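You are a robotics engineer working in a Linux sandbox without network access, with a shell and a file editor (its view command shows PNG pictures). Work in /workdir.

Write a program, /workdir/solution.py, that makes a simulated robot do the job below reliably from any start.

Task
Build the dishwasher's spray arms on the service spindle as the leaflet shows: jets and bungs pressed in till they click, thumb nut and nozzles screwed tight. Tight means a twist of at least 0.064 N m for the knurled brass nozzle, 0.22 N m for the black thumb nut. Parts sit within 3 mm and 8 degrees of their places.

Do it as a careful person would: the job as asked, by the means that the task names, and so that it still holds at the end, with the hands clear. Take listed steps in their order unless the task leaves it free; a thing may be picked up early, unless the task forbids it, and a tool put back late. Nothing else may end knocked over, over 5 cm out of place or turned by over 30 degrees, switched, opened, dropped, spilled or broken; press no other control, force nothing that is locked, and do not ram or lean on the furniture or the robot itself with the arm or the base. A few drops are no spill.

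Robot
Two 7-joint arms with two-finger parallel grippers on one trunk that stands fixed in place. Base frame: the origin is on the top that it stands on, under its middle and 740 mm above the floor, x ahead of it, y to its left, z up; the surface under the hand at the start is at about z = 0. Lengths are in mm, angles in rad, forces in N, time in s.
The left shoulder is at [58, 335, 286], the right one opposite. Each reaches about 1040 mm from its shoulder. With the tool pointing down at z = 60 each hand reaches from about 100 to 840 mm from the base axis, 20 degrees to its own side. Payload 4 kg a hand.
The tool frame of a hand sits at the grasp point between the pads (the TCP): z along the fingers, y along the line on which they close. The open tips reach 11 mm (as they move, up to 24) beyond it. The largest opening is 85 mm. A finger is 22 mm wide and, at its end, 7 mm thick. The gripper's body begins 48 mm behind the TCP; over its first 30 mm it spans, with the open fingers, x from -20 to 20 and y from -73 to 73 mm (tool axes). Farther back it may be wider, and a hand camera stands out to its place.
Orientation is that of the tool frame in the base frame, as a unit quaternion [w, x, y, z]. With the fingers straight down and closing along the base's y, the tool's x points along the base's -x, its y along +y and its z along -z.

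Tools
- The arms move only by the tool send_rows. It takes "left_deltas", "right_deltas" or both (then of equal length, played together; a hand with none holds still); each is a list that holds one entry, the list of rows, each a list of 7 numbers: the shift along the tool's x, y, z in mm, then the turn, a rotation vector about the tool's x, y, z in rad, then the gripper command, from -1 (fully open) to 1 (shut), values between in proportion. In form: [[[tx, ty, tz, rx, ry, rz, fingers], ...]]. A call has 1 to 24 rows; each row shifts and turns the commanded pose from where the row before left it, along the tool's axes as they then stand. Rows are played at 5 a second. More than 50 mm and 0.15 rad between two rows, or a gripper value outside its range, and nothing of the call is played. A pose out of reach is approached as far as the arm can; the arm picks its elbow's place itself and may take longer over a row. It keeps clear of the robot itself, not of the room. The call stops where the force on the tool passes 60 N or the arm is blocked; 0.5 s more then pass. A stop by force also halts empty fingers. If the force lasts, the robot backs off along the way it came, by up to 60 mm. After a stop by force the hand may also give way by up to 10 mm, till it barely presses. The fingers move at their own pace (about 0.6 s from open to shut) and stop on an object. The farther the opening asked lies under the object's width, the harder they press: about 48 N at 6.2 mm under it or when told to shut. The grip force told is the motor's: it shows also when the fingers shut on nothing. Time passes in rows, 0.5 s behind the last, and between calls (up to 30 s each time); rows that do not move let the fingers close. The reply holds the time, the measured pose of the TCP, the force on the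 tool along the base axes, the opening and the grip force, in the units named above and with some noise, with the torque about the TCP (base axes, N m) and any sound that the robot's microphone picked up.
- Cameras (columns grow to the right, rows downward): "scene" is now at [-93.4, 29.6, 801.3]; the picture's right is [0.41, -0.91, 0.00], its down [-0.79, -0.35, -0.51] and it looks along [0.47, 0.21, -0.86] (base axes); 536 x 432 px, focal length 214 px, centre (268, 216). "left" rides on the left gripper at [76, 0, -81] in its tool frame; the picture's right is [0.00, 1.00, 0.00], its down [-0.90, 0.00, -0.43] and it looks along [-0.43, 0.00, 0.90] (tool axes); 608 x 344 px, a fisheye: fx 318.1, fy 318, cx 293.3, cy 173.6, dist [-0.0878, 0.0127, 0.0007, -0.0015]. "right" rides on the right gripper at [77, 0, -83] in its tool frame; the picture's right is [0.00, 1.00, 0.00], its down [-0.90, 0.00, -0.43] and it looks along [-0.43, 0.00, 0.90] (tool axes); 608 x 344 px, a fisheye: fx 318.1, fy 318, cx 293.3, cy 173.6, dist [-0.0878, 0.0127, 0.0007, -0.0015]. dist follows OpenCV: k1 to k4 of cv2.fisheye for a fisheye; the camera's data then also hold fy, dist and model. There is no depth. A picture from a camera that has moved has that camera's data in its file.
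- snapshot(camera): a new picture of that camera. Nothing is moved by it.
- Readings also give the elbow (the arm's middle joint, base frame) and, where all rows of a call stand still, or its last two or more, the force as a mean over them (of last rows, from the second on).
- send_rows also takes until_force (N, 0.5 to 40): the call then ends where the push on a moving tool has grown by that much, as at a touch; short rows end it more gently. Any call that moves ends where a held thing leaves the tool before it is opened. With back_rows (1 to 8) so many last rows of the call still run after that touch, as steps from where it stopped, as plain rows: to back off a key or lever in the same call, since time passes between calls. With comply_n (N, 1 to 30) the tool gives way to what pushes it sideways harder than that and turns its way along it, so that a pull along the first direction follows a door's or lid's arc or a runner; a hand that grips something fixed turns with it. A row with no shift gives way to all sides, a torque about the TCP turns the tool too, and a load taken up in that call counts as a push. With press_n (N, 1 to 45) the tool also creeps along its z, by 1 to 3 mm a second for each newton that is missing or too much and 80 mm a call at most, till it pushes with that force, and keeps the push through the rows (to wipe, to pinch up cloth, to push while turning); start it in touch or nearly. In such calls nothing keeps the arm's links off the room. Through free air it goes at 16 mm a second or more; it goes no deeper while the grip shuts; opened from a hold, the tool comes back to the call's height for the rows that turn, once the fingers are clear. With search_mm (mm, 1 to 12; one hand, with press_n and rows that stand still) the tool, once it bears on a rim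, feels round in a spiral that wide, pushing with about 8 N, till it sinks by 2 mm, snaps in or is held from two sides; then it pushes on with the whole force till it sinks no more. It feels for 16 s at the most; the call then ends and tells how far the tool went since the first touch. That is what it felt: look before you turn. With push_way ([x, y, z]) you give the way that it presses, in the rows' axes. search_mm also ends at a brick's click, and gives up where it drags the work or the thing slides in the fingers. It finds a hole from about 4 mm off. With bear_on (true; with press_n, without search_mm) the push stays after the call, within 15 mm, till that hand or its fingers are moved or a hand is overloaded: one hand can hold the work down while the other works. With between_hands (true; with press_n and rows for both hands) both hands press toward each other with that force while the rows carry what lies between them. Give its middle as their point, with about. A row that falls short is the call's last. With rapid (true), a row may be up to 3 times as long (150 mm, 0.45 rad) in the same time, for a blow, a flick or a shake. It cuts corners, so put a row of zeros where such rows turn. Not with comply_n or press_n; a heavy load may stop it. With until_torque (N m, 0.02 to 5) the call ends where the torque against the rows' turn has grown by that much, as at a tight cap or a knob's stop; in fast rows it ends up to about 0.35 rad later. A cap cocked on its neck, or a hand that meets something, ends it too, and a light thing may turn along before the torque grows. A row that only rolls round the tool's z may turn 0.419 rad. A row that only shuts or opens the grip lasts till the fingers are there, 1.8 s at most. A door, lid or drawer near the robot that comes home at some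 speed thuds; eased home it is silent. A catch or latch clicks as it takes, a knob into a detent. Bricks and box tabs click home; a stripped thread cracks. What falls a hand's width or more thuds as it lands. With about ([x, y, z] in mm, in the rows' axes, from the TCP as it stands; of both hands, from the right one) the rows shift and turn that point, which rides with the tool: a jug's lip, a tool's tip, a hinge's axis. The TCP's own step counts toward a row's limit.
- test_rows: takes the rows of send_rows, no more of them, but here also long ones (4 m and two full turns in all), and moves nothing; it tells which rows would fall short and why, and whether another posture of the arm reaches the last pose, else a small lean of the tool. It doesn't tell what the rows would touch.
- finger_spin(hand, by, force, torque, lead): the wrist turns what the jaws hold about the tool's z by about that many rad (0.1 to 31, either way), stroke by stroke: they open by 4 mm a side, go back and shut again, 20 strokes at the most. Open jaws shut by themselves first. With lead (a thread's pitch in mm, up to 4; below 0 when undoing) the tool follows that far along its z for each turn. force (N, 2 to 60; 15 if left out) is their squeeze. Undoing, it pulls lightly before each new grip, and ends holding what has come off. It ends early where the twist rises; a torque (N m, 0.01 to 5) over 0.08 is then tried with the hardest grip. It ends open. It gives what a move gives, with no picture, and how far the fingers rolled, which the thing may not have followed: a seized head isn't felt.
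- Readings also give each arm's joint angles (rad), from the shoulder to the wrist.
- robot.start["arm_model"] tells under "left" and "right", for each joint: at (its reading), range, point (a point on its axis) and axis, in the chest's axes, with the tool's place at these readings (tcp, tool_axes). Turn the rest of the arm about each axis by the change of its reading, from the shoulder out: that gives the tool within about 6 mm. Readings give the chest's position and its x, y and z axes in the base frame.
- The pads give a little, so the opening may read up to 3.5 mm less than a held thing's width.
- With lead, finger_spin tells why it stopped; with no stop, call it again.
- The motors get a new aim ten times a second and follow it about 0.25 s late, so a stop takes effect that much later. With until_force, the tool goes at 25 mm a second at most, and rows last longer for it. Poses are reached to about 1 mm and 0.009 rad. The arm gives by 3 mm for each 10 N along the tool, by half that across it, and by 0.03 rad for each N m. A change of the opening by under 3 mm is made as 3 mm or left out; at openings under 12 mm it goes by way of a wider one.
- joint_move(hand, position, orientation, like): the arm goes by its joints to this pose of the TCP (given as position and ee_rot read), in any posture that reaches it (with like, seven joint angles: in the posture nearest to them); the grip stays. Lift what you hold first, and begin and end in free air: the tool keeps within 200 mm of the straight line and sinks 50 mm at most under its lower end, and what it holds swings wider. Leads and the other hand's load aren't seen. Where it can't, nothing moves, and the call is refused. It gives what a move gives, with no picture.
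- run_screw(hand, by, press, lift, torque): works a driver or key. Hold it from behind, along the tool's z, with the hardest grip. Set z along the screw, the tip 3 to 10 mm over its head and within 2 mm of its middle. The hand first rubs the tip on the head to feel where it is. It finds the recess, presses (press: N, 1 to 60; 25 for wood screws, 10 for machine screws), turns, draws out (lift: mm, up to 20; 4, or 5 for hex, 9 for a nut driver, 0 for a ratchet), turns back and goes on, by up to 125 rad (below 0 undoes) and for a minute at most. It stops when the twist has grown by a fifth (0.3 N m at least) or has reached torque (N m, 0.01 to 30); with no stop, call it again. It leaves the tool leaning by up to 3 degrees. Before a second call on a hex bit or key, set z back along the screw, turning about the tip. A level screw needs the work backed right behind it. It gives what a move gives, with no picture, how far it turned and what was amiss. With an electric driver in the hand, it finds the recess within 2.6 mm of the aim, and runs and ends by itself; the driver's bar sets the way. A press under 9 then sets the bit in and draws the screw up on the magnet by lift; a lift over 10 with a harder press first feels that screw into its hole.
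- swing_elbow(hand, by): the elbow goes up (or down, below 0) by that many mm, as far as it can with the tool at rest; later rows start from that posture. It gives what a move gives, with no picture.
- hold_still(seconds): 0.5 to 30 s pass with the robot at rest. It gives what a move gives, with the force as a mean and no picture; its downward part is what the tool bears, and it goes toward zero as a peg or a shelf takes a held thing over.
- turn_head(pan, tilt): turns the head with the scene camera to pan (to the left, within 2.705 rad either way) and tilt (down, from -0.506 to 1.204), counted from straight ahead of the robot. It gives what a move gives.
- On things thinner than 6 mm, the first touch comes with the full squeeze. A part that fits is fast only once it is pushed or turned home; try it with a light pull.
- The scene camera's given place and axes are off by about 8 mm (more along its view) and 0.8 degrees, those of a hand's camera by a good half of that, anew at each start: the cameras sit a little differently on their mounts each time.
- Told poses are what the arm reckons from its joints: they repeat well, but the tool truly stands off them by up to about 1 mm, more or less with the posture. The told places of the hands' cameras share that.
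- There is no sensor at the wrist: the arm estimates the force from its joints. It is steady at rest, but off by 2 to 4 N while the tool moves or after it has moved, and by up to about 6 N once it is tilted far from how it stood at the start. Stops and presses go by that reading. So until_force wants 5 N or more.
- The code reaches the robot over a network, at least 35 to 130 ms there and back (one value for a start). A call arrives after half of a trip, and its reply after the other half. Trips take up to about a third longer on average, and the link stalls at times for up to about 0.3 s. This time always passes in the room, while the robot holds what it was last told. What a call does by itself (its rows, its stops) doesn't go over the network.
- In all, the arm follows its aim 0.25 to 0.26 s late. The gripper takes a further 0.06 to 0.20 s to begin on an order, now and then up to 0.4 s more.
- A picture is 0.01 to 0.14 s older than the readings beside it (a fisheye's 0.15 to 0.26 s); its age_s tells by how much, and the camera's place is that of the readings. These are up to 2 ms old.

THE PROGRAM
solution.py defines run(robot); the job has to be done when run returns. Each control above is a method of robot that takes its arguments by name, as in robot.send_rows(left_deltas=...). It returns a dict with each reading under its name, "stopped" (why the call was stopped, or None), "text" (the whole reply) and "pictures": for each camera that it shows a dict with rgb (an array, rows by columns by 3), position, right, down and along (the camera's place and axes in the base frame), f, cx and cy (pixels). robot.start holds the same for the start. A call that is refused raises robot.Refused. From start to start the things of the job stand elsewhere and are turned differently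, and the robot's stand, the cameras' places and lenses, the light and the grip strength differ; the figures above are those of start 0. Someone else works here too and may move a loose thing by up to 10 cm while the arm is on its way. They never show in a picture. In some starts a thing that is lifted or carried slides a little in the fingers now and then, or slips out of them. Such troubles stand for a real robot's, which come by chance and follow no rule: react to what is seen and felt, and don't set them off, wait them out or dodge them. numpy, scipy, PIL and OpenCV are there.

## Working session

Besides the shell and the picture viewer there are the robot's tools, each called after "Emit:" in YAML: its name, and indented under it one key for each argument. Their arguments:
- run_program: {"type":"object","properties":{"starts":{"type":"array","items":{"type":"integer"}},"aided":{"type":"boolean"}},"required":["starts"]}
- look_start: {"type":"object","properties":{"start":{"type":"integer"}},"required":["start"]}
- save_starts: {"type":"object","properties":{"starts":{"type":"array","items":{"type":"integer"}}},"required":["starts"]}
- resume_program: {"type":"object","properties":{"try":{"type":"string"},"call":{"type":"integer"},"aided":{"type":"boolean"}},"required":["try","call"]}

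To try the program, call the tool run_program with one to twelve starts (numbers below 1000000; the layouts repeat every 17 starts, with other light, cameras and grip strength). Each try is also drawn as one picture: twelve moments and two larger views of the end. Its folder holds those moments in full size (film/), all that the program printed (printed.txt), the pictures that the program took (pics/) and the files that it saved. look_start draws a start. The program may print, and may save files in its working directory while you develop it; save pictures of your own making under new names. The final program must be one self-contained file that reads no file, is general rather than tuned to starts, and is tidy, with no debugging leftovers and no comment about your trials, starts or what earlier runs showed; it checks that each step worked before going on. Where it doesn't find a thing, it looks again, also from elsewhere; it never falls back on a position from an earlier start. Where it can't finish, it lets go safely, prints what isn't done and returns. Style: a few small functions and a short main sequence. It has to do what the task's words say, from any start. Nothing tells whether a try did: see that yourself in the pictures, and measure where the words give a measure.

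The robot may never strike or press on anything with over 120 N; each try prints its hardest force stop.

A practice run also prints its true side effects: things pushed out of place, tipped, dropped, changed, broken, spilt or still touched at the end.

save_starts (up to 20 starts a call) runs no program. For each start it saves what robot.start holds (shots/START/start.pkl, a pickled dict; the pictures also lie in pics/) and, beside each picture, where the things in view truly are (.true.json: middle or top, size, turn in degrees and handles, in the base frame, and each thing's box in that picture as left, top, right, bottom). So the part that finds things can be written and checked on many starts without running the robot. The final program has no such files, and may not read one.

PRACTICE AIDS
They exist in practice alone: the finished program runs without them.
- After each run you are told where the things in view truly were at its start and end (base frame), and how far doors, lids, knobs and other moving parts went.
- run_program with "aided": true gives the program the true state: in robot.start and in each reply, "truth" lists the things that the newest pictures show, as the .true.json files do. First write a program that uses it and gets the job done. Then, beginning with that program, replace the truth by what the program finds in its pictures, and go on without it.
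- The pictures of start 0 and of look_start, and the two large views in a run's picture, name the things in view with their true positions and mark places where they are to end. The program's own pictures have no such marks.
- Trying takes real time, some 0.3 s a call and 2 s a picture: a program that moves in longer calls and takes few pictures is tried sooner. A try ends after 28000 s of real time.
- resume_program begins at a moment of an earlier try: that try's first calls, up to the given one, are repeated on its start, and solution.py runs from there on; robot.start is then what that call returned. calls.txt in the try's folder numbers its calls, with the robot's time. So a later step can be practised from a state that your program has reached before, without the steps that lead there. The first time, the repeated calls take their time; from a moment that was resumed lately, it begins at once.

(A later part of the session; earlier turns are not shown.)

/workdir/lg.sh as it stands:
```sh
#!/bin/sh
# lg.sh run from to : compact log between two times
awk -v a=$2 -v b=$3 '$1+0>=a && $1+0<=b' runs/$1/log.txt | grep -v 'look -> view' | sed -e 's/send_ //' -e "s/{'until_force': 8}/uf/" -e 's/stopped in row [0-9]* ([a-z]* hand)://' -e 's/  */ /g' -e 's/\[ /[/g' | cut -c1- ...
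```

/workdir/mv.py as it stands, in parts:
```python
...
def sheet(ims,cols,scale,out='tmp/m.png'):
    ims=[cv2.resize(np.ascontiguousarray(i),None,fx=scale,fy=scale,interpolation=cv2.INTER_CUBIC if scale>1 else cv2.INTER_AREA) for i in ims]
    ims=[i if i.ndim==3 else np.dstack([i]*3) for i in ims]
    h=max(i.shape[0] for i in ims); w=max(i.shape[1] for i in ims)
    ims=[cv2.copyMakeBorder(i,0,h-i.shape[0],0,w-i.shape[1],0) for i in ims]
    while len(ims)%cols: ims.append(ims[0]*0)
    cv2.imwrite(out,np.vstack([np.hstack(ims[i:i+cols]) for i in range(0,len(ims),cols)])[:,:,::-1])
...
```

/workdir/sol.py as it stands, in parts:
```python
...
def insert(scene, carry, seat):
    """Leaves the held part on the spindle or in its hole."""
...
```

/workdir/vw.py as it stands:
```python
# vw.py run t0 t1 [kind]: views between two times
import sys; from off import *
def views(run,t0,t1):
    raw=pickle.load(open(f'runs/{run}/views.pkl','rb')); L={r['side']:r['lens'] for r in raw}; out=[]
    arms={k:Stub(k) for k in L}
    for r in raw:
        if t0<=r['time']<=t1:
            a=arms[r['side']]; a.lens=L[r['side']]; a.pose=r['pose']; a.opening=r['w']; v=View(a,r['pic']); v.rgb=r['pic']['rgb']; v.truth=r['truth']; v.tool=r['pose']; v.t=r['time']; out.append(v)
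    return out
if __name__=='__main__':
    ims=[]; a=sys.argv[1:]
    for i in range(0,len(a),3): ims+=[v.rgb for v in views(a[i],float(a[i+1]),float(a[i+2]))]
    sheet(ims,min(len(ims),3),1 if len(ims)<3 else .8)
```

```bash
cd /workdir && cat > tmp/q14.py <<'E'
import sys; sys.path.insert(0,'/workdir')
from vw import *
ims=[]
for run,t in (('039_start117',666.4),('039_start117',721),('039_start119',521),('039_start119',576),('039_start116',350)):
    v=views(run,t-3,t+1)[-1]; ims.append(v.rgb[120:344,170:420]); print(run,v.t)
for run,t0,t1 in (('039_start112',1160,1172),('039_start112',1240,1262)):
    ims+=[cv2.resize(v.rgb,None,fx=.5,fy=.5,interpolation=cv2.INTER_AREA)[:,27:277] for v in views(run,t0,t1)]
sheet(ims,5,1.25)
E
python3 tmp/q14.py; ./lg.sh 039_start117 760 790 200;  ./lg.sh 039_start119 612 640 200
```

```text
039_start117 666.4
039_start117 721.0
039_start119 521.2
039_start119 575.9
039_start116 350.2
 760.4 #377 l [224.5 724.1 72.4] F [-0.4 -0.5 0.1] w 29.7 g0 
 760.4 close_look -> jet [209.6 724.6 8. ] tilt 90 hd 179.4 moved [0.9 -0.2 -0. ] (0.2s)
 761.9 #379 l [225.5 724.3 57.2] F [0.3 0. 0.4] w 29.7 g0 
 764.1 #380 l uf [224.7 724.3 27.7] F [-0.6 -0.8 2. ] w 29.7 g0 
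 765.5 #381 l [225.6 724.3 27.6] F [-1.3 -0.5 0.3] w 15.6 g21 
 766.5 #382 l [225.4 724.3 40.5] F [-0.1 0. -0.4] w 15.6 g21 
 768.0 #383 l [225.1 724.3 78.2] F [-0.4 -0.6 -0.8] w 15.6 g19 
 768.0 insert ('jet', 0, 113, array([389.3, 502.7, 79.4]))
 770.2 #384 joint l [255.2 655.9 89.9] F [-0.7 1.5 1.7] w 15.6 g19 
 771.9 #385 joint l [298.5 589.5 99.7] F [-0.4 -0.1 0.3] w 15.6 g19 
 774.0 #386 joint l [345.3 534.6 129.9] F [0.5 0. -1.2] w 15.6 g19 
 776.0 #387 joint l [389. 502.1 113.6] F [-1. -1. 2.] w 15.6 g19 
 776.8 #388 l [389.2 503.6 96.6] F [0.2 -0.6 0.6] w 15.6 g19 
 777.8 #389 l [389.6 503.2 96.4] F [0.2 -1.4 0.2] w 15.6 g44 
 779.7 #390 l uf [388.9 502.7 80.7] F [-1.1 -2.2 4.4] w 15.6 g44 FORCE
 780.5 #391 l uf [389. 502.7 80.5] F [-1.9 -2.2 9.6] w 15.6 g44 
 781.9 #392 l [389. 502.8 80.4] F [-1.6 -2.1 2.4] w 30.3 g0 
 783.1 #393 l [389. 502.6 89.1] F [-2.2 -0.8 1.3] w 30.3 g0 
 784.4 #394 l [389.1 502.6 159.7] F [0.3 -1.1 -0.5] w 30.3 g0 
 784.4 press_home ('jet', 0, 113)
 789.0 #395 joint l [389.1 482.1 178.6] F [-0.6 -0.4 0.4] w 30.3 g0 
 613.0 #311 joint l [314. 249. 178.9] F [0.6 0.9 -1. ] w 85.0 g0 
 614.9 #312 l [314.6 249. 72.2] F [0.6 1.4 -1. ] w 23.1 g0 
 614.9 close_look -> jet [309.2 260.4 8. ] tilt 90 hd 113.2 moved [-0.4 0.6 -0. ] (0.0s)
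 616.3 #314 l [314.5 249.5 56.6] F [-0.2 1.9 -0.9] w 23.1 g0 
 618.5 #315 l uf [313.6 249.9 27.1] F [0.3 2. -1. ] w 23.1 g0 
 619.8 #316 l [313.8 249.5 27.4] F [1. 1.9 -0.6] w 16.1 g18 
 621.0 #317 l [313.6 249.1 39.5] F [0.3 1.5 -2.1] w 16.1 g18 
 622.4 #318 l [313.4 249.4 118.8] F [0.9 1.8 -3.1] w 16.1 g18 
 622.4 insert ('jet', 0, 113, array([386.7, 451.2, 75.5]))
 625.0 #319 joint l [321.9 248.7 275.9] F [0.2 0.7 -1.6] w 16.1 g18 
 632.9 #320 joint l [387.4 451. 269.5] F [0.1 2.4 -0.3] w 16.1 g18 
 634.5 #321 joint l [387.2 450.6 109.3] F [0.2 2.8 0.5] w 16.1 g18 
 635.3 #322 l [387.1 451.7 91.8] F [0. 3.3 -0.8] w 16.1 g17 
 636.5 #323 l [387.1 451.9 92.8] F [-0.1 3.1 -1.2] w 16.1 g50 
 638.1 #324 l uf [386.5 451.2 74.7] F [-0.4 3.8 4.3] w 16.1 g50 
 639.8 #325 l [386.6 451.2 74.7] F [0.5 2.6 -1.4] w 30.4 g0 
```

View /workdir/tmp/m.png

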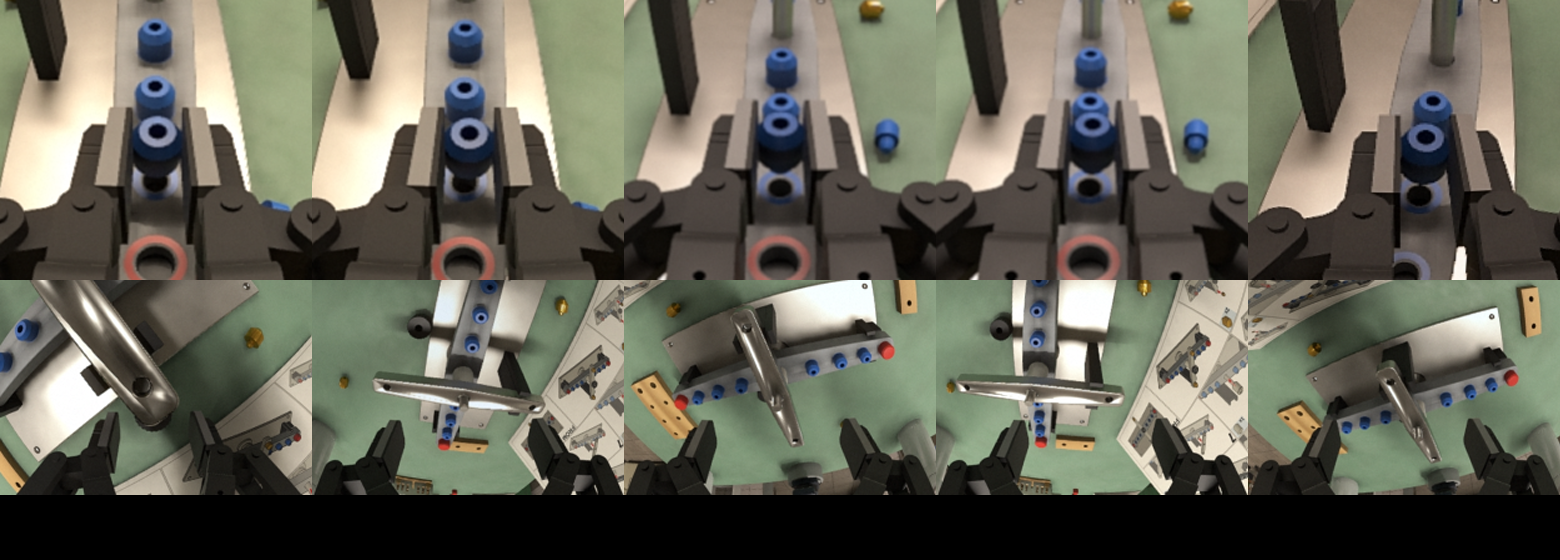

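```bash
cd /workdir && wc -l src/* && cat build.sh mk.sh && cat src/h_steps.py
```

```text
  122 src/a_geom.py
  225 src/b_arm.py
  117 src/b_kinds.py
  124 src/c_scene.py
  177 src/d_vision.py
  181 src/e_find.py
  249 src/f_plan.py
  175 src/g_look.py
  347 src/h_steps.py
 1717 total
cat /workdir/src/[a-z]_*.py > /workdir/sol.py
sh /workdir/build.sh; cat /workdir/sol.py /workdir/dev.py > /workdir/solution.py; python3 -m pyflakes /workdir/sol.py 2>/dev/null; python3 -c "import ast;ast.parse(open('/workdir/solution.py').read())"


# ---------------------------------------------------------------- handling

def come_over(scene, way, height):
    """Brings the hand to a height above the end of a descent."""
    arm = way.arm
    scene.use(arm)
    depth = scene.leeway(arm, way.top) if arm.load else 0
    if not scene.travel(arm, shift(z=-depth) @ way.top, arm.raised(way.joints, -depth) if depth else way.joints):
        raise Setback(f"no free way for the {arm.side} arm")
    if not arm.load:
        arm.asked = way.opening
    if not arm.glide(shift(*way.aside + UP * height) @ way.pose, 25):
        raise Setback("something is in the hand's way")


def rise(arm, height=TRAVEL):
    """Takes the hand up into free air, the way that it came."""
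    if arm.aside.any():
        aside, arm.aside = arm.aside, np.zeros(3)
        arm.nudge(aside + UP * 2, 5)
    tips = apply(arm.pose, UP * reach(arm.opening))[2]
    if tips < height - 5:
        arm.nudge(UP * 12, 6)
        arm.nudge(UP * max(height - tips - 12, 0), 25)


def reach_round(arm, pose, aside):
    """Brings the open fingers round a thing; tells whether they got there."""
    if arm.lower(shift(*aside) @ pose) > 3:
        return False
    if arm.reply["stopped"]:
        arm.nudge(UP)
    if aside.any():
        arm.aside = aside
        arm.glide(pose, 4, until_force=8)
    return np.linalg.norm((arm.pose - pose)[:3, 3]) < 5


def take(scene, carry):
    way, thing = carry.take, carry.thing
    arm = way.arm
    come_over(scene, way, HOVER)
    pose = close_look(scene, arm, thing) @ way.pose
    thing.views, thing.sure, thing.gone = (), False, True
    arm.glide(shift(*way.aside + UP * (thing.kind.height + 6)) @ pose, 15)
    if not reach_round(arm, pose, way.aside):
        raise Setback(f"the fingers do not get round the {thing.kind.name}")
    if not arm.close_on(carry.grip.width, 0.8 * min(thing.kind.width, carry.grip.width)):
        arm.fingers(way.opening)
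        raise Setback(f"the fingers missed the {thing.kind.name}")
    if not thing.kind.round:
        arm.fingers(0)
    arm.load_up(thing, carry.grip.pose, way)
    thing.gone = False
    rise(arm, TRAVEL - scene.leeway(arm, way.top))


def let_go(arm, opening):
    if arm.load:
        arm.unload()
    arm.fingers(opening)
    rise(arm)


def hand_over(scene, carry):
    """Passes a spray arm from one hand to the other, which turns it over."""
    giver, taker, thing, width = carry.take.arm, carry.leave.arm, carry.thing, carry.grip.width
    grip = counter_grip(thing.kind, giver.grip)
    offer, wait = plan_meeting(scene, giver, taker, inv(giver.grip) @ grip)
    offered = scene.travel(giver, *offer)
    thing.pose, thing.gone = giver.pose @ inv(giver.grip), True
    if not (offered and scene.travel(taker, *wait)):
        raise Setback("the hands find no way to each other")
    taker.fingers(width + 20)
    caught = taker.glide(thing.pose @ grip, 10, until_force=12) and taker.close_on(width, 0.8 * width)
    if caught:
        taker.fingers(0)
        taker.load_up(giver.unload(), grip, carry.leave)
    free = giver if caught else taker
    free.fingers(width + 20)
    free.glide(free.pose @ shift(z=-STANDOFF), 15)
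    if not caught:
        raise Setback(f"the other hand missed the {thing.kind.name}")


def put_down(scene, leave):
    """Leaves the held thing on the bench."""
    arm, thing = leave.arm, leave.arm.load
    come_over(scene, leave, 18)
    pose = shift(*leave.aside) @ leave.pose
    arm.lower(shift(z=-1) @ pose)
    if abs(pose[2, 1]) > 0.5:
        arm.aside, thing.gone = -25 * pose[:3, 2], True
    let_go(arm, leave.opening)
    thing.pose = pose @ inv(arm.grip)


def feel_in(arm, goal):
    """Feels for the hole that the held part bears beside, and sets it straight again; tells whether it went in."""
    sank = "sank" in (arm.press(12, search_mm=7)["stopped"] or "")
    if angle(arm.pose[:3, 1], goal[:3, 1]) + angle(arm.pose[:3, 2], goal[:3, 2]) > 1.5:
        arm.glide(shift(*((arm.pose - goal) @ inv(arm.grip))[:3, 3]) @ goal)
    return sank


def wiggle(arm):
    """Turns a spray arm to and fro on the spindle; tells whether it dropped between the stand's cheeks."""
    pivot, height = apply(inv(arm.grip), [0, 0, 0]), arm.pose[2, 3]
    for degrees in (1, -2, 3.5, -5):
        rows = [[0, 0, 0, *np.radians(degrees) / 8 * arm.pose[2, :3]]] * 8
        arm.press(6, rows, about=pivot.tolist())
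        if height - arm.pose[2, 3] > 3:
            return True
    return False


def work_down(arm, seat, goal, depth):
    """Lowers the held part to a goal so deep below the rim, feeling its way wherever it catches."""
    above, limit = arm.lower(shift(z=-2) @ goal) - 2, min(depth - 4, 5)
    while above > limit:
        found = feel_in(arm, goal) or (not seat.kind.round and 5 < arm.pose[2, 3] - goal[2, 3] < 18 and wiggle(arm))
        before, above = above, arm.lower(shift(z=goal[2, 3] - 2 - arm.pose[2, 3]) @ arm.pose) - 2
        limit = min(depth - (0 if found else 2), 5)
        if above > max(limit, before - 5):
            raise Setback(f"the {seat.kind.name} does not go down")


def bring_in(scene, carry, seat):
    """Takes the held part onto the spindle or into its hole."""
    arm, depth = carry.leave.arm, seat.rim - seat.lowest(carry.grip)
    come_over(scene, carry.leave, depth + 10)
    if (seat.x or seat.y) and seat.slides < 2 and has_slid(arm):
        seat.slides += 1
        raise Setback(f"the {seat.kind.name} has slid in the fingers")
    arm.fingers(0)
    work_down(arm, seat, carry.leave.pose, depth)


def fell_in(carry):
    """Feels whether a part that slipped out right over its seat has landed there."""
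    way, width = carry.leave, carry.grip.width
    arm = way.arm
    if not carry.thing.gone or np.linalg.norm((arm.pose - way.pose)[:2, 3]) > 10:
        return False
    arm.fingers(way.opening)
    there = arm.glide(shift(z=arm.pose[2, 3] - way.pose[2, 3]) @ way.pose) and arm.lower(way.pose) < 3
    there = there and arm.close_on(width, width - 2.5)
    arm.fingers(way.opening)
    return there


def insert(scene, carry, seat):
    """Leaves the held part on the spindle or in its hole."""
    seat.clicks, seat.turned = scene.clicks, 0
    try:
        bring_in(scene, carry, seat)
    except Setback:
        if not fell_in(carry):
            raise
    seat.part, carry.thing.loose, carry.thing.gone = carry.thing, False, False
    let_go(carry.leave.arm, carry.leave.opening)
    seat.part.pose = seat.pose(scene.stand, seat.rest)


def descent_on(scene, part, grip, sweep=0):
    """The best descent on a seated part; with sweep, the hand needs room to turn by so much either way."""
    ways = [descent(scene, arm, alias @ grip.pose, grip, part)
            for arm, alias in product(scene.ready, aliases(part.kind, part.pose))]
    for way in filter(None, ways):
        way.cost += 0.7 * way.arm.parked
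        if sweep:
            swept = [way.pose @ turn("z", a) for a in np.linspace(-sweep, sweep, sweep // 8)]
            way.cost += max(4 - scene.gap(carried(swept, hand_balls(round(way.opening))), part), 0)
    if not any(ways):
        raise Setback(f"no hand gets at the {part.kind.name}")
    return cheapest(ways)


def clear_seat(scene, seat):
    """Picks up a part that has missed its seat, if it still lies there, to be put back on the bench."""
    kind, part, grip = seat.kind, seat.part, upright_grip(seat.kind)
    seat.part, part.loose, part.gone = None, True, True
    empty_hands(scene)
    way = descent_on(scene, part, replace(grip, width=kind.width + 22))
    arm, leave = way.arm, plan_leaving(scene, way, part, grip, seat)
    come_over(scene, way, kind.height + 4)
    if leave and arm.lower(way.pose) < 3 and arm.close_on(2 * kind.span, 0.7 * kind.width):
        arm.load_up(part, grip.pose, leave)


def press_home(scene, seat):
    """Presses on a part's head with shut fingers till it clicks."""
    way = descent_on(scene, seat.part, Grip(pinch(0, 0, PAD, seat.kind.height), 0))
    arm = way.arm
    come_over(scene, way, 10)
    if abs(arm.lower(shift(z=-6) @ way.pose) - 5.5) > 4.5 and scene.clicks == seat.clicks:
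        raise Misplaced(f"the {seat.kind.name} does not stand in its hole")
    for force in (25, 35, 45):
        if scene.clicks == seat.clicks or force == 25:
            arm.press(force, np.zeros((8, 6)))
    for _ in range(6):
        if scene.clicks == seat.clicks and arm.force[2] < 53:
            arm.nudge(arm.force * [0.1, 0.1, 0] - UP * 1.5, 0.8)
    rise(arm)
    if scene.clicks == seat.clicks:
        raise Setback(f"the {seat.kind.name} does not click")


def screw_tight(scene, seat):
    """Turns a part down its thread till the twist rises."""
    kind = seat.kind
    way = descent_on(scene, seat.part, upright_grip(kind), 180)
    arm, whole = way.arm, 2 * np.pi * (seat.rest - seat.home) / seat.lead
    come_over(scene, way, kind.height + 4)
    if arm.lower(way.pose) > 3:
        raise Misplaced(f"the {kind.name} stands askew")
    arm.fingers(0)
    if not -3 < arm.opening - kind.width < 1.2:
        arm.fingers(way.opening)
        raise Misplaced(f"the {kind.name} is not on its thread")
    tight, limit = False, seat.turned + 1.4 * whole
    for _ in range(8):
        if not tight and seat.turned < limit:
            reply = arm.do("finger_spin", hand=arm.side, by=25, force=15, lead=seat.lead, torque=seat.twist)
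            seat.turned += reply["fingers rolled"]
            tight = "twist" in (reply["stopped"] or "") and reply["fingers rolled"] < 2
    arm.fingers(way.opening)
    rise(arm)
    if not tight and seat.turned > 2.5 * whole:
        raise Misplaced(f"the {kind.name} does not take its thread")
    if not tight or seat.turned < 0.7 * whole:
        raise Setback(f"the {kind.name} does not screw tight")


# ---------------------------------------------------------------- the job

TRIES = 12


def move_aside(scene, things, seat):
    """Takes one of some things to the free bench, if need be from closer and closer to the clutter."""
    for margin, thing in product((CELL / 2, 0, -CELL / 2, -CELL), things):
        scene.margin = margin
        carry = plan_moving(scene, thing, seat)
        scene.margin = CELL / 2
        if carry:
            take(scene, carry)
            thing.gone = leans(thing.kind, thing.pose)
            if carry.leave.arm is not carry.take.arm:
                hand_over(scene, carry)
            return put_down(scene, carry.leave)
    for thing in things:
        thing.gone, thing.views = True, ()
    raise Setback(f"no hand gets at the {seat.kind.name}")


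def empty_hands(scene):
    """Lifts the hands into free air, and puts back what they hold."""
    for arm in scene.arms:
        rise(arm)
        if arm.load:
            thing = arm.load
            put_down(scene, arm.origin)
            thing.gone = True


def recover(scene):
    """Gets the hands empty and finds again what has gone astray."""
    empty_hands(scene)
    scene.lost += [thing for thing in scene.things if thing.gone]
    scene.things = [thing for thing in scene.things if not thing.gone]
    while scene.lost:
        seek(scene, scene.lost[0])
        scene.lost.pop(0)


def persist(scene, seat, step):
    """Does a step, and after a setback tries it again."""
    for scene.setbacks in range(TRIES):
        try:
            recover(scene)
            return step(scene, seat)
        except Setback as setback:
            note(scene, setback)
            if scene.setbacks == TRIES - 1:
                raise


def clear_stand(scene, seat):
    """Moves the parts of a kind off the stand, before the spray arms cover them."""
    for thing in list(scene.things):
        if thing.loose and thing.kind is seat.kind and scene.stand.inside(thing.middle) > 0:
            move_aside(scene, [thing], seat)


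def fit_part(scene, seat):
    for _ in range(3):
        if seat.part is None:
            things = [thing for thing in scene.things if thing.loose and thing.kind is seat.kind]
            carry = plan_building(scene, seat, things)
            if carry:
                take(scene, carry)
                insert(scene, carry, seat)
            else:
                move_aside(scene, things, seat)
                recover(scene)
    if seat.part is None:
        raise Setback(f"the {seat.kind.name} cannot be brought to its place")
    try:
        if seat.home < seat.rest:
            (screw_tight if seat.lead else press_home)(scene, seat)
    except Misplaced:
        clear_seat(scene, seat)
        raise
    seat.part.pose = seat.pose(scene.stand, seat.home)


def note(scene, text):
    pass


def withdraw(scene):
    """Lets go of all and draws the hands back."""
    with suppress(Setback):
        empty_hands(scene)
    for arm in scene.arms:
        with suppress(Setback):
            if arm.load:
                arm.lower(shift(z=-arm.pose[2, 3]) @ arm.pose)
                let_go(arm, arm.opening + 14)
            scene.park(arm)


def run(robot):
    scene, todo = Scene([Arm(robot, "left"), Arm(robot, "right")]), leaflet()
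    try:
        survey(scene)
        for seat in {seat.kind: seat for seat in todo}.values():
            persist(scene, seat, clear_stand)
        while todo:
            persist(scene, todo[0], fit_part)
            todo.pop(0)
    except Setback as setback:
        print(f"Stopped, as {setback}. Not done:", ", ".join(seat.kind.name for seat in todo))
    withdraw(scene)
```

```bash
cd /workdir && cat src/a_geom.py src/b_arm.py src/b_kinds.py src/c_scene.py
```

```text
"""Builds the dishwasher's spray arm set on the service spindle.

Lengths are in mm, angles in degrees unless they belong to joints, poses are 4 x 4 matrices.
A part's own frame has its origin in the middle of its lower end and z along its axis.
"""
import re
import time
from contextlib import suppress
from dataclasses import dataclass, replace
from functools import lru_cache, partial
from itertools import islice, product

import cv2
import numpy as np
from scipy import ndimage
from scipy.spatial.transform import Rotation

UP = np.array([0.0, 0.0, 1.0])


class Setback(Exception):
    """A step did not work out; it may be tried again."""


class Refusal(Setback):
    """The robot did not take an order."""


class Misplaced(Setback):
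    """A part that was let go does not sit where it should."""


# ---------------------------------------------------------------- poses and solids

def shift(x=0.0, y=0.0, z=0.0):
    pose = np.eye(4)
    pose[:3, 3] = x, y, z
    return pose


def turn(axis, degrees):
    pose = np.eye(4)
    i, j = {"x": (1, 2), "y": (2, 0), "z": (0, 1)}[axis]
    c, s = np.cos(np.radians(degrees)), np.sin(np.radians(degrees))
    pose[i, i], pose[i, j], pose[j, i], pose[j, j] = c, -s, s, c
    return pose


def frame(position, rotation):
    pose = np.eye(4)
    pose[:3, :3], pose[:3, 3] = rotation, position
    return pose


def apply(pose, points):
    return np.asarray(points, float) @ np.swapaxes(pose[..., :3, :3], -1, -2) + (
        pose[..., None, :3, 3] if pose.ndim > 2 else pose[:3, 3])


def unit(vector):
    return vector / (np.linalg.norm(vector, axis=-1, keepdims=True) + 1e-12)


def heading(vector):
    return np.degrees(np.arctan2(vector[1], vector[0]))


def angle(a, b):
    return np.degrees(np.arccos(np.clip(unit(a) @ unit(b), -1, 1)))


def circle(radius, count):
    a = np.linspace(0, 2 * np.pi, count, endpoint=False)
    return radius * np.column_stack([np.cos(a), np.sin(a), 0 * a])


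inv = np.linalg.inv
DOWN = turn("y", 180)
CAMERA_AHEAD = turn("x", 180)


def box(x, y, z):
    """A solid is (pose of its middle, half sizes, radius by which it is rounded about z)."""
    return shift(*np.mean([x, y, z], 1)), np.abs(np.diff([x, y, z]).ravel()) / 2, 0.0


def rod(radius, z):
    return shift(z=np.mean(z)), np.array([0, 0, (z[1] - z[0]) / 2]), radius


def placed(pose, solids):
    return [(pose @ middle, half, radius) for middle, half, radius in solids]


def clearance(balls, solids):
    """The least gap between balls (rows of x, y, z, radius) and solids, told up to 30 mm."""
    balls = balls.reshape(-1, 4)
    low, high = (balls[:, :3] - balls[:, 3:]).min(0), (balls[:, :3] + balls[:, 3:]).max(0)
    least = 30.0
    for middle, half, radius in solids:
        span = np.abs(middle[:3, :3]) @ (half + [radius, radius, 0]) + least
        if (middle[:3, 3] + span < low).any() or (middle[:3, 3] - span > high).any():
            continue
        d = np.abs((balls[:, :3] - middle[:3, 3]) @ middle[:3, :3]) - half
        side = np.hypot(*np.maximum(d[:, :2], 0).T) + np.minimum(d[:, :2].max(1), 0) - radius
        gap = np.hypot(np.maximum(side, 0), np.maximum(d[:, 2], 0)) + np.minimum(np.maximum(side, d[:, 2]), 0)
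        least = min(least, (gap - balls[:, 3]).min())
    return least


def fill(x, y, z, radius):
    """Balls that fill a box."""
    steps = [np.linspace(a + radius, b - radius, int(np.ceil((b - a - 2 * radius) / (1.5 * radius))) + 1)
             if b - a > 2 * radius else [(a + b) / 2] for a, b in (x, y, z)]
    return np.array([[*p, radius] for p in product(*steps)])


def carried(poses, balls):
    points = apply(np.asarray(poses), balls[:, :3])
    return np.concatenate([points, np.broadcast_to(balls[:, 3:], points[..., :1].shape)], -1)


# ---------------------------------------------------------------- the arms

PAD = 11.0          # half the width of a finger
FULL = 85.0         # the widest opening
EFFORT = np.array([1, 1, 1, 1, 1.5, 1.5, 0.5])
HAND = np.vstack([fill((-20, 20), (-44, 44), (-95, -46), 8), fill((-58, -30), (-20, 20), (-118, -76), 7),
                  fill((40, 100), (-16, 16), (-122, -77), 8), fill((-52, 85), (-52, 52), (-185, -130), 24),
                  [[0, 0, -122, 42], [0, 0, -200, 48], [0, 0, -250, 48]]])


def reach(opening):
    """How far the finger tips stand beyond the TCP."""
    return np.sqrt(57 ** 2 - (opening / 2 - 6) ** 2) - 32.8


@lru_cache(None)
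def hand_balls(opening):
    """The hand as balls in the tool's frame."""
    y, z = opening / 2, reach(opening)
    link = [fill((-19, 19), (b - 16, b), (c - 8, c + 8), 8)
            for b, c in np.linspace((y + 30, z - 46), (67 + opening / 11, -64), 5)]
    finger = np.vstack([fill((-PAD, PAD), (y, y + 7), (z - 10, z), 1.75),
                        fill((-PAD, PAD), (y, y + 13.5), (z - 35, z - 7), 3.4),
                        fill((-16, 16), (y, y + 24), (z - 56, z - 33), 6), *link])
    return np.vstack([finger, finger * [1, -1, 1, 1], HAND])


class Arm:
    """One arm: its kinematics, its readings and its moves."""

    def __init__(self, robot, side):
        self.robot, self.side = robot, side
        model = robot.start["arm_model"][side]
        points = np.array(model["point"]) + robot.start["chest position"]
        self.low, self.high = np.array(model["range"]).T
        self.shoulder = np.array([*points[0, :2], points[1, 2]])
        self.upper, self.fore = np.linalg.norm(points[[3, 5]] - points[[1, 3]], axis=1)
        self.hand = np.linalg.norm(np.add(model["tcp"], robot.start["chest position"]) - points[5])
        self.sign, along = np.ones(7), [UP, points[3] - points[1], points[5] - points[3], points[6] - points[5]]
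        self.sign[::2] = np.sign(np.sum(np.array(model["axis"])[::2] * along, 1))
        self.lens = np.eye(4)
        self.rest = np.array([240, 700 * np.sign(self.shoulder[1]), 340])
        self.load = self.grip = self.held = self.origin = None
        self.clicks, self.aside = 0, np.zeros(3)
        self.read(robot.start)
        self.asked = FULL

    def read(self, reply):
        self.reply = reply
        w, x, y, z = reply[self.side + "_ee_rot"]
        self.pose = frame(reply[self.side + "_position"], Rotation.from_quat([x, y, z, w]).as_matrix())
        self.joints = np.array(reply[self.side + "_joint angles"])
        self.force = np.array(reply[self.side + "_force"])
        self.opening, self.squeeze = reply[self.side + "_opening"], reply[self.side + "_grasp_force"]
        self.clicks += len(re.findall("heard:.*(snap|click)", reply.get("text", "")))
        empty = self.opening < 4 or self.squeeze < 3
        if self.load and (empty or self.opening < self.held - 3):
            thing, self.held = self.load, self.opening
            if empty:
                self.unload().gone = True
            raise Setback(f"the {thing.kind.name} slipped")
        return reply

    def do(self, control, **arguments):
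        try:
            return self.read(getattr(self.robot, control)(**arguments))
        except self.robot.Refused as refusal:
            raise Refusal(str(refusal)) from refusal

    def load_up(self, thing, grip, origin):
        """Notes what the hand holds, how, and the descent by which it can put it back."""
        self.load, self.grip, self.held, self.origin = thing, grip, self.opening, origin

    def unload(self):
        thing, self.load = self.load, None
        thing.pose = self.pose @ inv(self.grip)
        return thing

    @property
    def parked(self):
        return abs(self.pose[1, 3] - self.rest[1]) < 20 and self.pose[2, 3] > self.rest[2] - 20

    def forward(self, joints):
        """Elbow, wrist and tool pose for rows of joint angles."""
        q = np.atleast_2d(joints) * self.sign
        upper = Rotation.from_euler("ZYZ", q[:, :3])
        fore = upper * Rotation.from_euler("Y", q[:, 3:4])
        tool = fore * Rotation.from_euler("ZYZ", q[:, 4:] + [0, 0, np.pi])
        elbow = self.shoulder + upper.apply(UP) * self.upper
        wrist = elbow + fore.apply(UP) * self.fore
        poses = np.tile(np.eye(4), (len(q), 1, 1))
        poses[:, :3, :3], poses[:, :3, 3] = tool.as_matrix(), wrist + tool.apply(UP) * self.hand
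        return elbow, wrist, poses

    def postures(self, pose):
        """Joint angles for a tool pose, one row per elbow swivel and branch, and what each costs."""
        line = pose[:3, 3] - pose[:3, 2] * self.hand - self.shoulder
        far = np.linalg.norm(line)
        if not self.upper - self.fore + 1 < far < self.upper + self.fore - 12:
            return None
        swivel = np.radians(np.arange(-60, 61, 12.0))
        along = (self.upper ** 2 - self.fore ** 2 + far ** 2) / (2 * far)
        side = unit(np.cross(UP, line))
        out = np.outer(np.cos(swivel), np.cross(line / far, side)) + np.outer(np.sin(swivel), side)
        elbow = line / far * along + out * np.sqrt(self.upper ** 2 - along ** 2)
        z, fore = unit(elbow), unit(line - elbow)
        y = unit(np.cross(z, fore))
        bend = np.arccos(np.sum(z * fore, 1))
        first = zyz(np.stack([np.cross(y, z), y, z], 2))
        last = zyz(np.stack([np.cross(y, fore), y, fore], 1) @ pose[:3, :3] * [-1, -1, 1])
        q = np.vstack([np.column_stack([a, bend, b]) for a in first for b in last]) * self.sign
        q = (q + np.pi) % (2 * np.pi) - np.pi
        room = np.minimum(q - self.low, self.high - q).min(1)
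        cost = (np.tile(swivel, 4) ** 2 + 0.15 * q[:, 2] ** 2 + 0.1 * q[:, 4] ** 2
                + 8 * np.maximum(0.3 - room, 0) + 6 * np.maximum(0.35 - np.abs(q[:, 5]), 0))
        return q, np.where(room > 0.06, cost, np.inf)

    def posture(self, poses, start, gap=None):
        """The best joint angles at the first of some poses, such that the others follow smoothly."""
        found = [self.postures(pose) for pose in poses]
        if any(f is None for f in found):
            return None, np.inf
        q = np.array([f[0] for f in found])
        cost = np.max([f[1] for f in found], 0) + 0.35 * (np.abs(q[0] - start) * EFFORT).max(1)
        if len(poses) > 1:
            cost[np.abs(np.diff(q, axis=0)).max((0, 2)) > 0.7] = np.inf
        for best in np.argsort(cost)[:6]:
            if np.isfinite(cost[best]) and (gap is None or gap(self.link_balls(q[:, best])) > 8):
                return q[0, best], cost[best]
        return None, np.inf

    def raised(self, joints, height):
        """The nearest posture with the tool higher by so much."""
        found = self.postures(shift(z=height) @ self.forward(joints)[2][0])
        if found is None:
            return joints
        far = np.abs(found[0] - joints).max(1) + np.isinf(found[1]) * 9
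        return found[0][far.argmin()] if far.min() < 1.2 else joints

    def link_balls(self, joints):
        elbow, wrist, _ = self.forward(joints)
        points = np.concatenate([np.linspace((self.shoulder + elbow) / 2, elbow, 5), np.linspace(elbow, wrist, 7)])
        return np.concatenate([points, np.full(points[..., :1].shape, 52.0)], -1)

    def solids(self):
        """This arm as it stands, as an obstacle for the other."""
        elbow, wrist, poses = self.forward(self.joints)
        ends = [self.shoulder, elbow[0], wrist[0], poses[0, :3, 3]]
        return [(frame(a, Rotation.align_vectors([b - a], [UP])[0].as_matrix()) @ middle, half, radius)
                for a, b, wide in zip(ends, ends[1:], (70, 70, 105))
                for middle, half, radius in [rod(wide, (-50, np.linalg.norm(b - a) + 50))]]

    def send(self, rows, **options):
        fingers = 1 - 2 * self.asked / FULL
        rows = [[*map(float, row), float(fingers)] for row in rows]
        return self.do("send_rows", **{self.side + "_deltas": [rows]}, **options)

    def rows_to(self, pose, step):
        way = inv(self.pose) @ pose
        spin = Rotation.from_matrix(way[:3, :3]).as_rotvec()
        n = int(np.ceil(max(np.linalg.norm(way[:3, 3]) / step, np.linalg.norm(spin) / 0.12, 1)))
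        return [[*Rotation.from_rotvec(-spin * i / n).apply(way[:3, 3] / n), *spin / n] for i in range(n)]

    def glide(self, pose, step=30, **options):
        """Goes straight to a pose; tells whether it got there."""
        rows = self.rows_to(pose, step)
        for i in range(0, len(rows), 24):
            if self.send(rows[i:i + 24], **options)["stopped"]:
                return False
        return np.linalg.norm(self.pose[:3, 3] - pose[:3, 3]) < 2.5

    def nudge(self, way, step=10, **options):
        """Shifts the tool by a vector in the base frame."""
        return self.glide(shift(*way) @ self.pose, step, **options)

    def lower(self, pose):
        """Lets the tool down till it bears on something; tells how far above a pose that is."""
        for _ in range(4):
            height = self.pose[2, 3]
            if self.glide(pose, 4, until_force=8) or height - self.pose[2, 3] < 1:
                break
        return self.pose[2, 3] - pose[2, 3]

    def press(self, force, rows=None, **options):
        """Pushes straight down."""
        rows = np.zeros((3, 6)) if rows is None else rows
        return self.send(rows, press_n=force, push_way=(-self.pose[2, :3]).tolist(), **options)

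    def fingers(self, opening):
        self.asked = float(np.clip(opening, 0, FULL))
        self.send(np.zeros((1, 6)))

    def close_on(self, width, least):
        """Shuts the fingers no harder than carrying needs: a hard squeeze would fling a round part that slips."""
        for opening in np.arange(width - 2.5, least - 4, -3.2):
            self.fingers(opening)
            if self.squeeze > 10:
                return least < self.opening < width + 3
        return False

    def swing(self, start, end, pose=None, splits=4):
        """Follows the straight line between two sets of joint angles, in pieces that keep close to it."""
        line = self.forward(np.linspace(start, end, 9))[2]
        points, pose = line[:, :3, 3], line[-1] if pose is None else pose
        bulge = np.linalg.norm(points - np.linspace(points[0], points[-1], 9), axis=1).max()
        if not splits or bulge < 130 and points[:, 2].min() > points[[0, -1], 2].min() - 30:
            x, y, z, w = Rotation.from_matrix(pose[:3, :3]).as_quat().tolist()
            with suppress(Refusal):
                if self.do("joint_move", hand=self.side, position=pose[:3, 3].tolist(),
                           orientation=[w, x, y, z], like=end.tolist())["stopped"]:
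                    raise Setback(f"the {self.side} arm is held up")
                return
        if not splits:
            raise Setback(f"the {self.side} arm finds no way")
        self.swing(start, (start + end) / 2, None, splits - 1)
        self.swing((start + end) / 2, end, pose, splits - 1)


def zyz(m):
    """Both sets of z-y-z Euler angles of rotation matrices."""
    a = np.column_stack([np.arctan2(m[:, 1, 2], m[:, 0, 2]), np.arccos(np.clip(m[:, 2, 2], -1, 1)),
                         np.arctan2(m[:, 2, 1], -m[:, 2, 0])])
    return a, a * [1, -1, 1] + [np.pi, 0, np.pi]




# ---------------------------------------------------------------- the things of the job

@dataclass(eq=False)
class Kind:
    """A shape: convex pieces for the cameras, solids for the planner."""
    name: str
    colour: str
    pieces: list
    solids: list
    round: bool
    hold: float = 0     # how far above its foot the finger tips take it
    leans: tuple = ()   # the tilts at which it can rest on two of its rims

    def __post_init__(self):
        corners = np.vstack(self.pieces)
        low, high = corners.min(0), corners.max(0)
        self.size, self.middle = high - low, (low + high) / 2
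        _, self.width, self.height = self.size
        self.balls = fill(*zip(low, high), min(high - low) / 2)
        self.span = np.linalg.norm(high - low) / 2


@dataclass(eq=False)
class Thing:
    kind: Kind
    pose: np.ndarray
    loose: bool = True
    views: tuple = ()   # the pictures taken since it came to lie here
    score: float = 1    # how clearly they showed it
    gone: bool = False  # it has to be looked for
    sure: bool = False  # it was looked for, and found where it had been

    @property
    def middle(self):
        return apply(self.pose, self.kind.middle)

    @property
    def solids(self):
        return placed(self.pose, self.kind.solids)

    def inside(self, point):
        """How far within a flat thing's outline a point lies."""
        return (self.kind.size / 2 - np.abs(apply(inv(self.pose), point)))[:2].min()


def turned(name, colour, hold, *pieces, leans=()):
    """A round part; each piece is a list of (height, radius)."""
    corners = [np.vstack([circle(r, 24) + UP * z for z, r in piece]) for piece in pieces]
    solids = [rod(max(r for _, r in piece), (piece[0][0], piece[-1][0])) for piece in pieces]
    return Kind(name, colour, corners, solids, True, hold, leans)


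def slab(name, colour, height, *quarter, hold=0):
    """A flat thing, from the corners of a quarter of its outline."""
    corners = np.array([(x * i, y * j, z) for x, y in quarter for i, j, z in product((1, -1), (1, -1), (0, height))], float)
    return Kind(name, colour, [corners], [box(*zip(corners.min(0), corners.max(0)))], False, hold)


RING = turned("bearing ring", "white", 1.5, [(0, 17), (9, 17)])
SLEEVE = turned("spacer sleeve", "white", 12, [(0, 12.5), (30, 12.5)])
NUT = turned("thumb nut", "black", 4, [(0, 17), (18, 17)])
JET = turned("jet", "blue", 9.5, [(0, 3), (1.5, 4.4), (8, 4.4)], [(8, 8), (19.3, 8), (23.4, 6)])
BUNG = turned("bung", "red", 10.5, [(0, 5), (1.5, 6.4), (9, 6.4)], [(9, 10.5), (22, 10.5)], leans=(61,))
NOZZLE = turned("nozzle", "brass", 9, [(0, 2.6), (1.2, 3.8), (7, 3.8)], [(7, 9.4), (19.5, 9.4), (25, 4)],
                leans=(46, 135))
WASH_ARM = slab("wash arm", "grey", 22, (0, 20.5), (157, 14), (162, 10), hold=4)
RINSE_ARM = slab("rinse arm", "grey", 14, (0, 13.5), (96, 9.8), (100, 6), hold=1.5)
JET_HOLES, BUNG_HOLES, NOZZLE_HOLES = (45, -45, 80, -80, 113, -113), (146, -146), (83, -83)     # along the arms
BIG_BLOCK = slab("big block", "wood", 14, (87.5, 41.5))
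SMALL_BLOCK = slab("small block", "wood", 14, (42, 18))

PLATE = slab("stand", "grey", 8, (67.5, 162))
PLATE.pieces[0][:, 2] *= 0.8    # its bevelled edge shows a little below its top
SPINDLE = shift(-17.5)    # the spindle's foot in the plate's frame
PLATE.solids += placed(SPINDLE, [
    rod(22, (0, 20)), rod(15.5, (0, 28)), rod(6, (0, 118)), box((61, 73), (-18.5, 18.5), (0, 89)),
    *[s for j in (1, -1) for s in (box((61, 73), (j * 11.5, j * 18.5), (0, 100)),
                                   box((-16, 16), (j * 124, j * 154), (0, 37)),
                                   box((-23, 23), (j * 124, j * 136), (0, 51)))]])


@dataclass
class Seat:
    """A part's place on the spindle, with the heights that its foot passes on the way there."""
    kind: Kind
    rim: float          # it meets the spindle or its hole
    rest: float         # it sinks no farther by itself
    home: float         # it is pressed or screwed home
    x: float = 0
    y: float = 0
    heading: float = 0
    lead: float = 0     # of its thread
    twist: float = 0    # N m to tighten it with, well above what counts as tight
    part: Thing = None
    clicks: int = 0     # how many had been heard before the part came
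    turned: float = 0   # rad
    slides: int = 0

    def lowest(self, grip):
        """How low the part's foot gets while it is held."""
        return max(self.rest, self.rim + SKIM - grip.free_foot) if self.x or self.y else self.rest

    def pose(self, stand, height):
        return stand.pose @ SPINDLE @ shift(self.x, self.y, height) @ turn("z", self.heading)


def leaflet():
    return [Seat(RING, 118, 28, 28),
            Seat(WASH_ARM, 118, 37, 37, heading=90),
            *[Seat(JET, 59, 52, 51, y=y) for y in JET_HOLES],
            *[Seat(BUNG, 59, 56, 50, y=y) for y in BUNG_HOLES],
            Seat(SLEEVE, 118, 59, 59),
            Seat(RINSE_ARM, 118, 89, 89),
            Seat(NUT, 118, 112, 103, lead=1.5, twist=0.4),
            *[Seat(NOZZLE, 103, 99, 96, x=x, lead=1, twist=0.15) for x in NOZZLE_HOLES]]


# ---------------------------------------------------------------- the room to move in

CELL = 8.0
CORNER = np.array([-140.0, -900.0, 0.0])
FLOOR = CORNER + CELL * np.stack(np.meshgrid(np.arange(130), np.arange(255), [0], indexing="ij"), -1)[:, :, 0]
TALLEST = 275       # nothing on the bench is taller than the leaflet
ROBOT = placed(shift(), [rod(75, (0, 900))]) + [s for y in (330, -330) for s in placed(shift(60, y), [rod(62, (0, 345))])]
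ROUGH = np.vstack([fill((-22, 22), (-72, 72), (-90, 24), 22), fill((-60, 102), (-24, 24), (-126, -74), 24),
                   HAND[HAND[:, 3] > 20]])


def bulk(arm):
    """The hand and its load, roughly, as balls in the tool's frame."""
    return ROUGH if arm.load is None else np.vstack([ROUGH, carried(inv(arm.grip), arm.load.kind.balls)])


class Scene:
    """Known things as solids, and all else that stands on the bench as a field of distances."""

    def __init__(self, arms):
        self.arms, self.ready, self.things, self.lost, self.stand = arms, [], [], [], None
        self.margin, self.setbacks, self.dice = CELL / 2, 0, np.random.default_rng(0)
        self.set_clutter(np.full(FLOOR.shape[:2], TALLEST))

    def set_clutter(self, heights):
        self.heights = heights
        self.room = ndimage.distance_transform_edt(np.arange(0, TALLEST + 110, CELL) >= heights[..., None], CELL)

    @property
    def clicks(self):
        return sum(arm.clicks for arm in self.arms)

    def other(self, arm):
        return self.arms[arm is self.arms[0]]

    def whim(self):
        """A random amount that grows with the setbacks of a step, so that it is not tried the same way again."""
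        return self.dice.uniform(0, max(self.setbacks - 1, 0))

    @property
    def fixtures(self):
        """What stands up from the stand."""
        return [s for thing in self.things if thing.kind.hold and not thing.loose for s in thing.solids] + (
            self.stand.solids[1:] if self.stand else [])

    def gap(self, balls, skip=None, more=()):
        balls = balls.reshape(-1, 4)
        room = ndimage.map_coordinates(self.room, (balls[:, :3] - CORNER).T / CELL, order=1, mode="nearest")
        solids = [s for thing in self.things if thing is not skip for s in thing.solids]
        return min((np.minimum(room - self.margin, balls[:, 2]) - balls[:, 3]).min(),
                   clearance(balls, [*solids, *ROBOT, *more]))

    def path_gap(self, arm, path):
        """The least gap of arm, hand and load along straight lines between sets of joint angles."""
        q = np.vstack([np.linspace(a, b, int(np.abs(b - a).max() / 0.08) + 2) for a, b in zip(path, path[1:])])
        balls = np.vstack([carried(arm.forward(q)[2], bulk(arm)).reshape(-1, 4), arm.link_balls(q).reshape(-1, 4)])
        return self.gap(balls, arm.load, self.other(arm).solids())

    def leeway(self, arm, top):
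        """How far under a pose a load can be carried in free air: what is carried low does not fall far."""
        need = min(22, self.gap(carried(top, bulk(arm)), arm.load) - 1)
        for depth in range(0, 250, 10):
            balls = carried(shift(z=-depth - 10) @ top, bulk(arm))
            if self.gap(balls, arm.load) < need or (balls[:, 2] - balls[:, 3]).min() < 40:
                return depth
        return 0

    def paths(self, arm, start, goal):
        """Ways from one set of joint angles to another; with a load, the low ones come first."""
        if arm.load:
            vias = np.linspace(start, goal, 5)[1:-1]
            lifts = [260 - pose[2, 3] - self.leeway(arm, shift(z=260 - pose[2, 3]) @ pose) for pose in arm.forward(vias)[2]]
            for more in sorted(product((0, 30, 70), repeat=3), key=sum):
                yield [start, *map(arm.raised, vias, np.add(lifts, more)), goal]
        yield [start, goal]
        for height in (80, 160, 260):
            yield [start, arm.raised((start + goal) / 2, height), goal]
            yield [start, arm.raised(start, height), arm.raised(goal, height), goal]
        for spread in np.linspace(0.2, 0.9, 150):
            via = np.clip((start + goal) / 2 + self.dice.normal(0, spread, 7), arm.low + 0.2, arm.high - 0.2)
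            yield [start, arm.raised(start, 160), via, arm.raised(goal, 160), goal]
        for share, bend in product((1, 0.5, 0), (1.2, 0.7)):    # by way of a raised posture, turned to the front
            yield [start, *([q[0] * share, 0.1, q[2] * share, bend, *q[4:]] for q in (start, goal)), goal]

    def route(self, arm, goal):
        """A free way for an arm to some joint angles, or None."""
        need = min(22 if arm.load is None else 16, *(self.path_gap(arm, [q, q]) - 3 for q in (arm.joints, goal)))
        best, widest = None, 3
        for path in map(np.array, self.paths(arm, arm.joints, goal)):
            gap = self.path_gap(arm, path)
            if gap > need:
                return path
            if gap > widest:
                best, widest = path, gap
        return best

    def travel(self, arm, pose, joints):
        """Takes the tool through free air to a pose; tells whether there was a way."""
        path = self.route(arm, joints)
        if path is None:
            arm.nudge(UP * 50 * (arm.pose[2, 3] < TALLEST), 25)
            return False
        for a, b in zip(path, path[1:-1]):
            arm.swing(a, b)
        arm.swing(*path[-2:], pose)
        return True

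    def visit(self, arm, poses):
        """Goes to the handiest of some poses; tells whether there was one."""
        gap = partial(self.gap, skip=arm.load, more=self.other(arm).solids())
        plans = [(*arm.posture([pose], arm.joints, gap), pose) for pose in poses if gap(carried(pose, ROUGH)) > 15]
        plans.sort(key=lambda plan: plan[1] + self.whim())
        return any(self.travel(arm, pose, joints) for joints, _, pose in plans[:3] if joints is not None)

    def use(self, arm):
        """Makes room for one arm."""
        self.park(self.other(arm))

    def park(self, arm):
        if not arm.parked:
            if not self.visit(arm, [shift(*arm.rest) @ turn("z", a) @ CAMERA_AHEAD for a in range(0, 360, 30)]):
                raise Setback(f"the {arm.side} arm cannot draw back")
```

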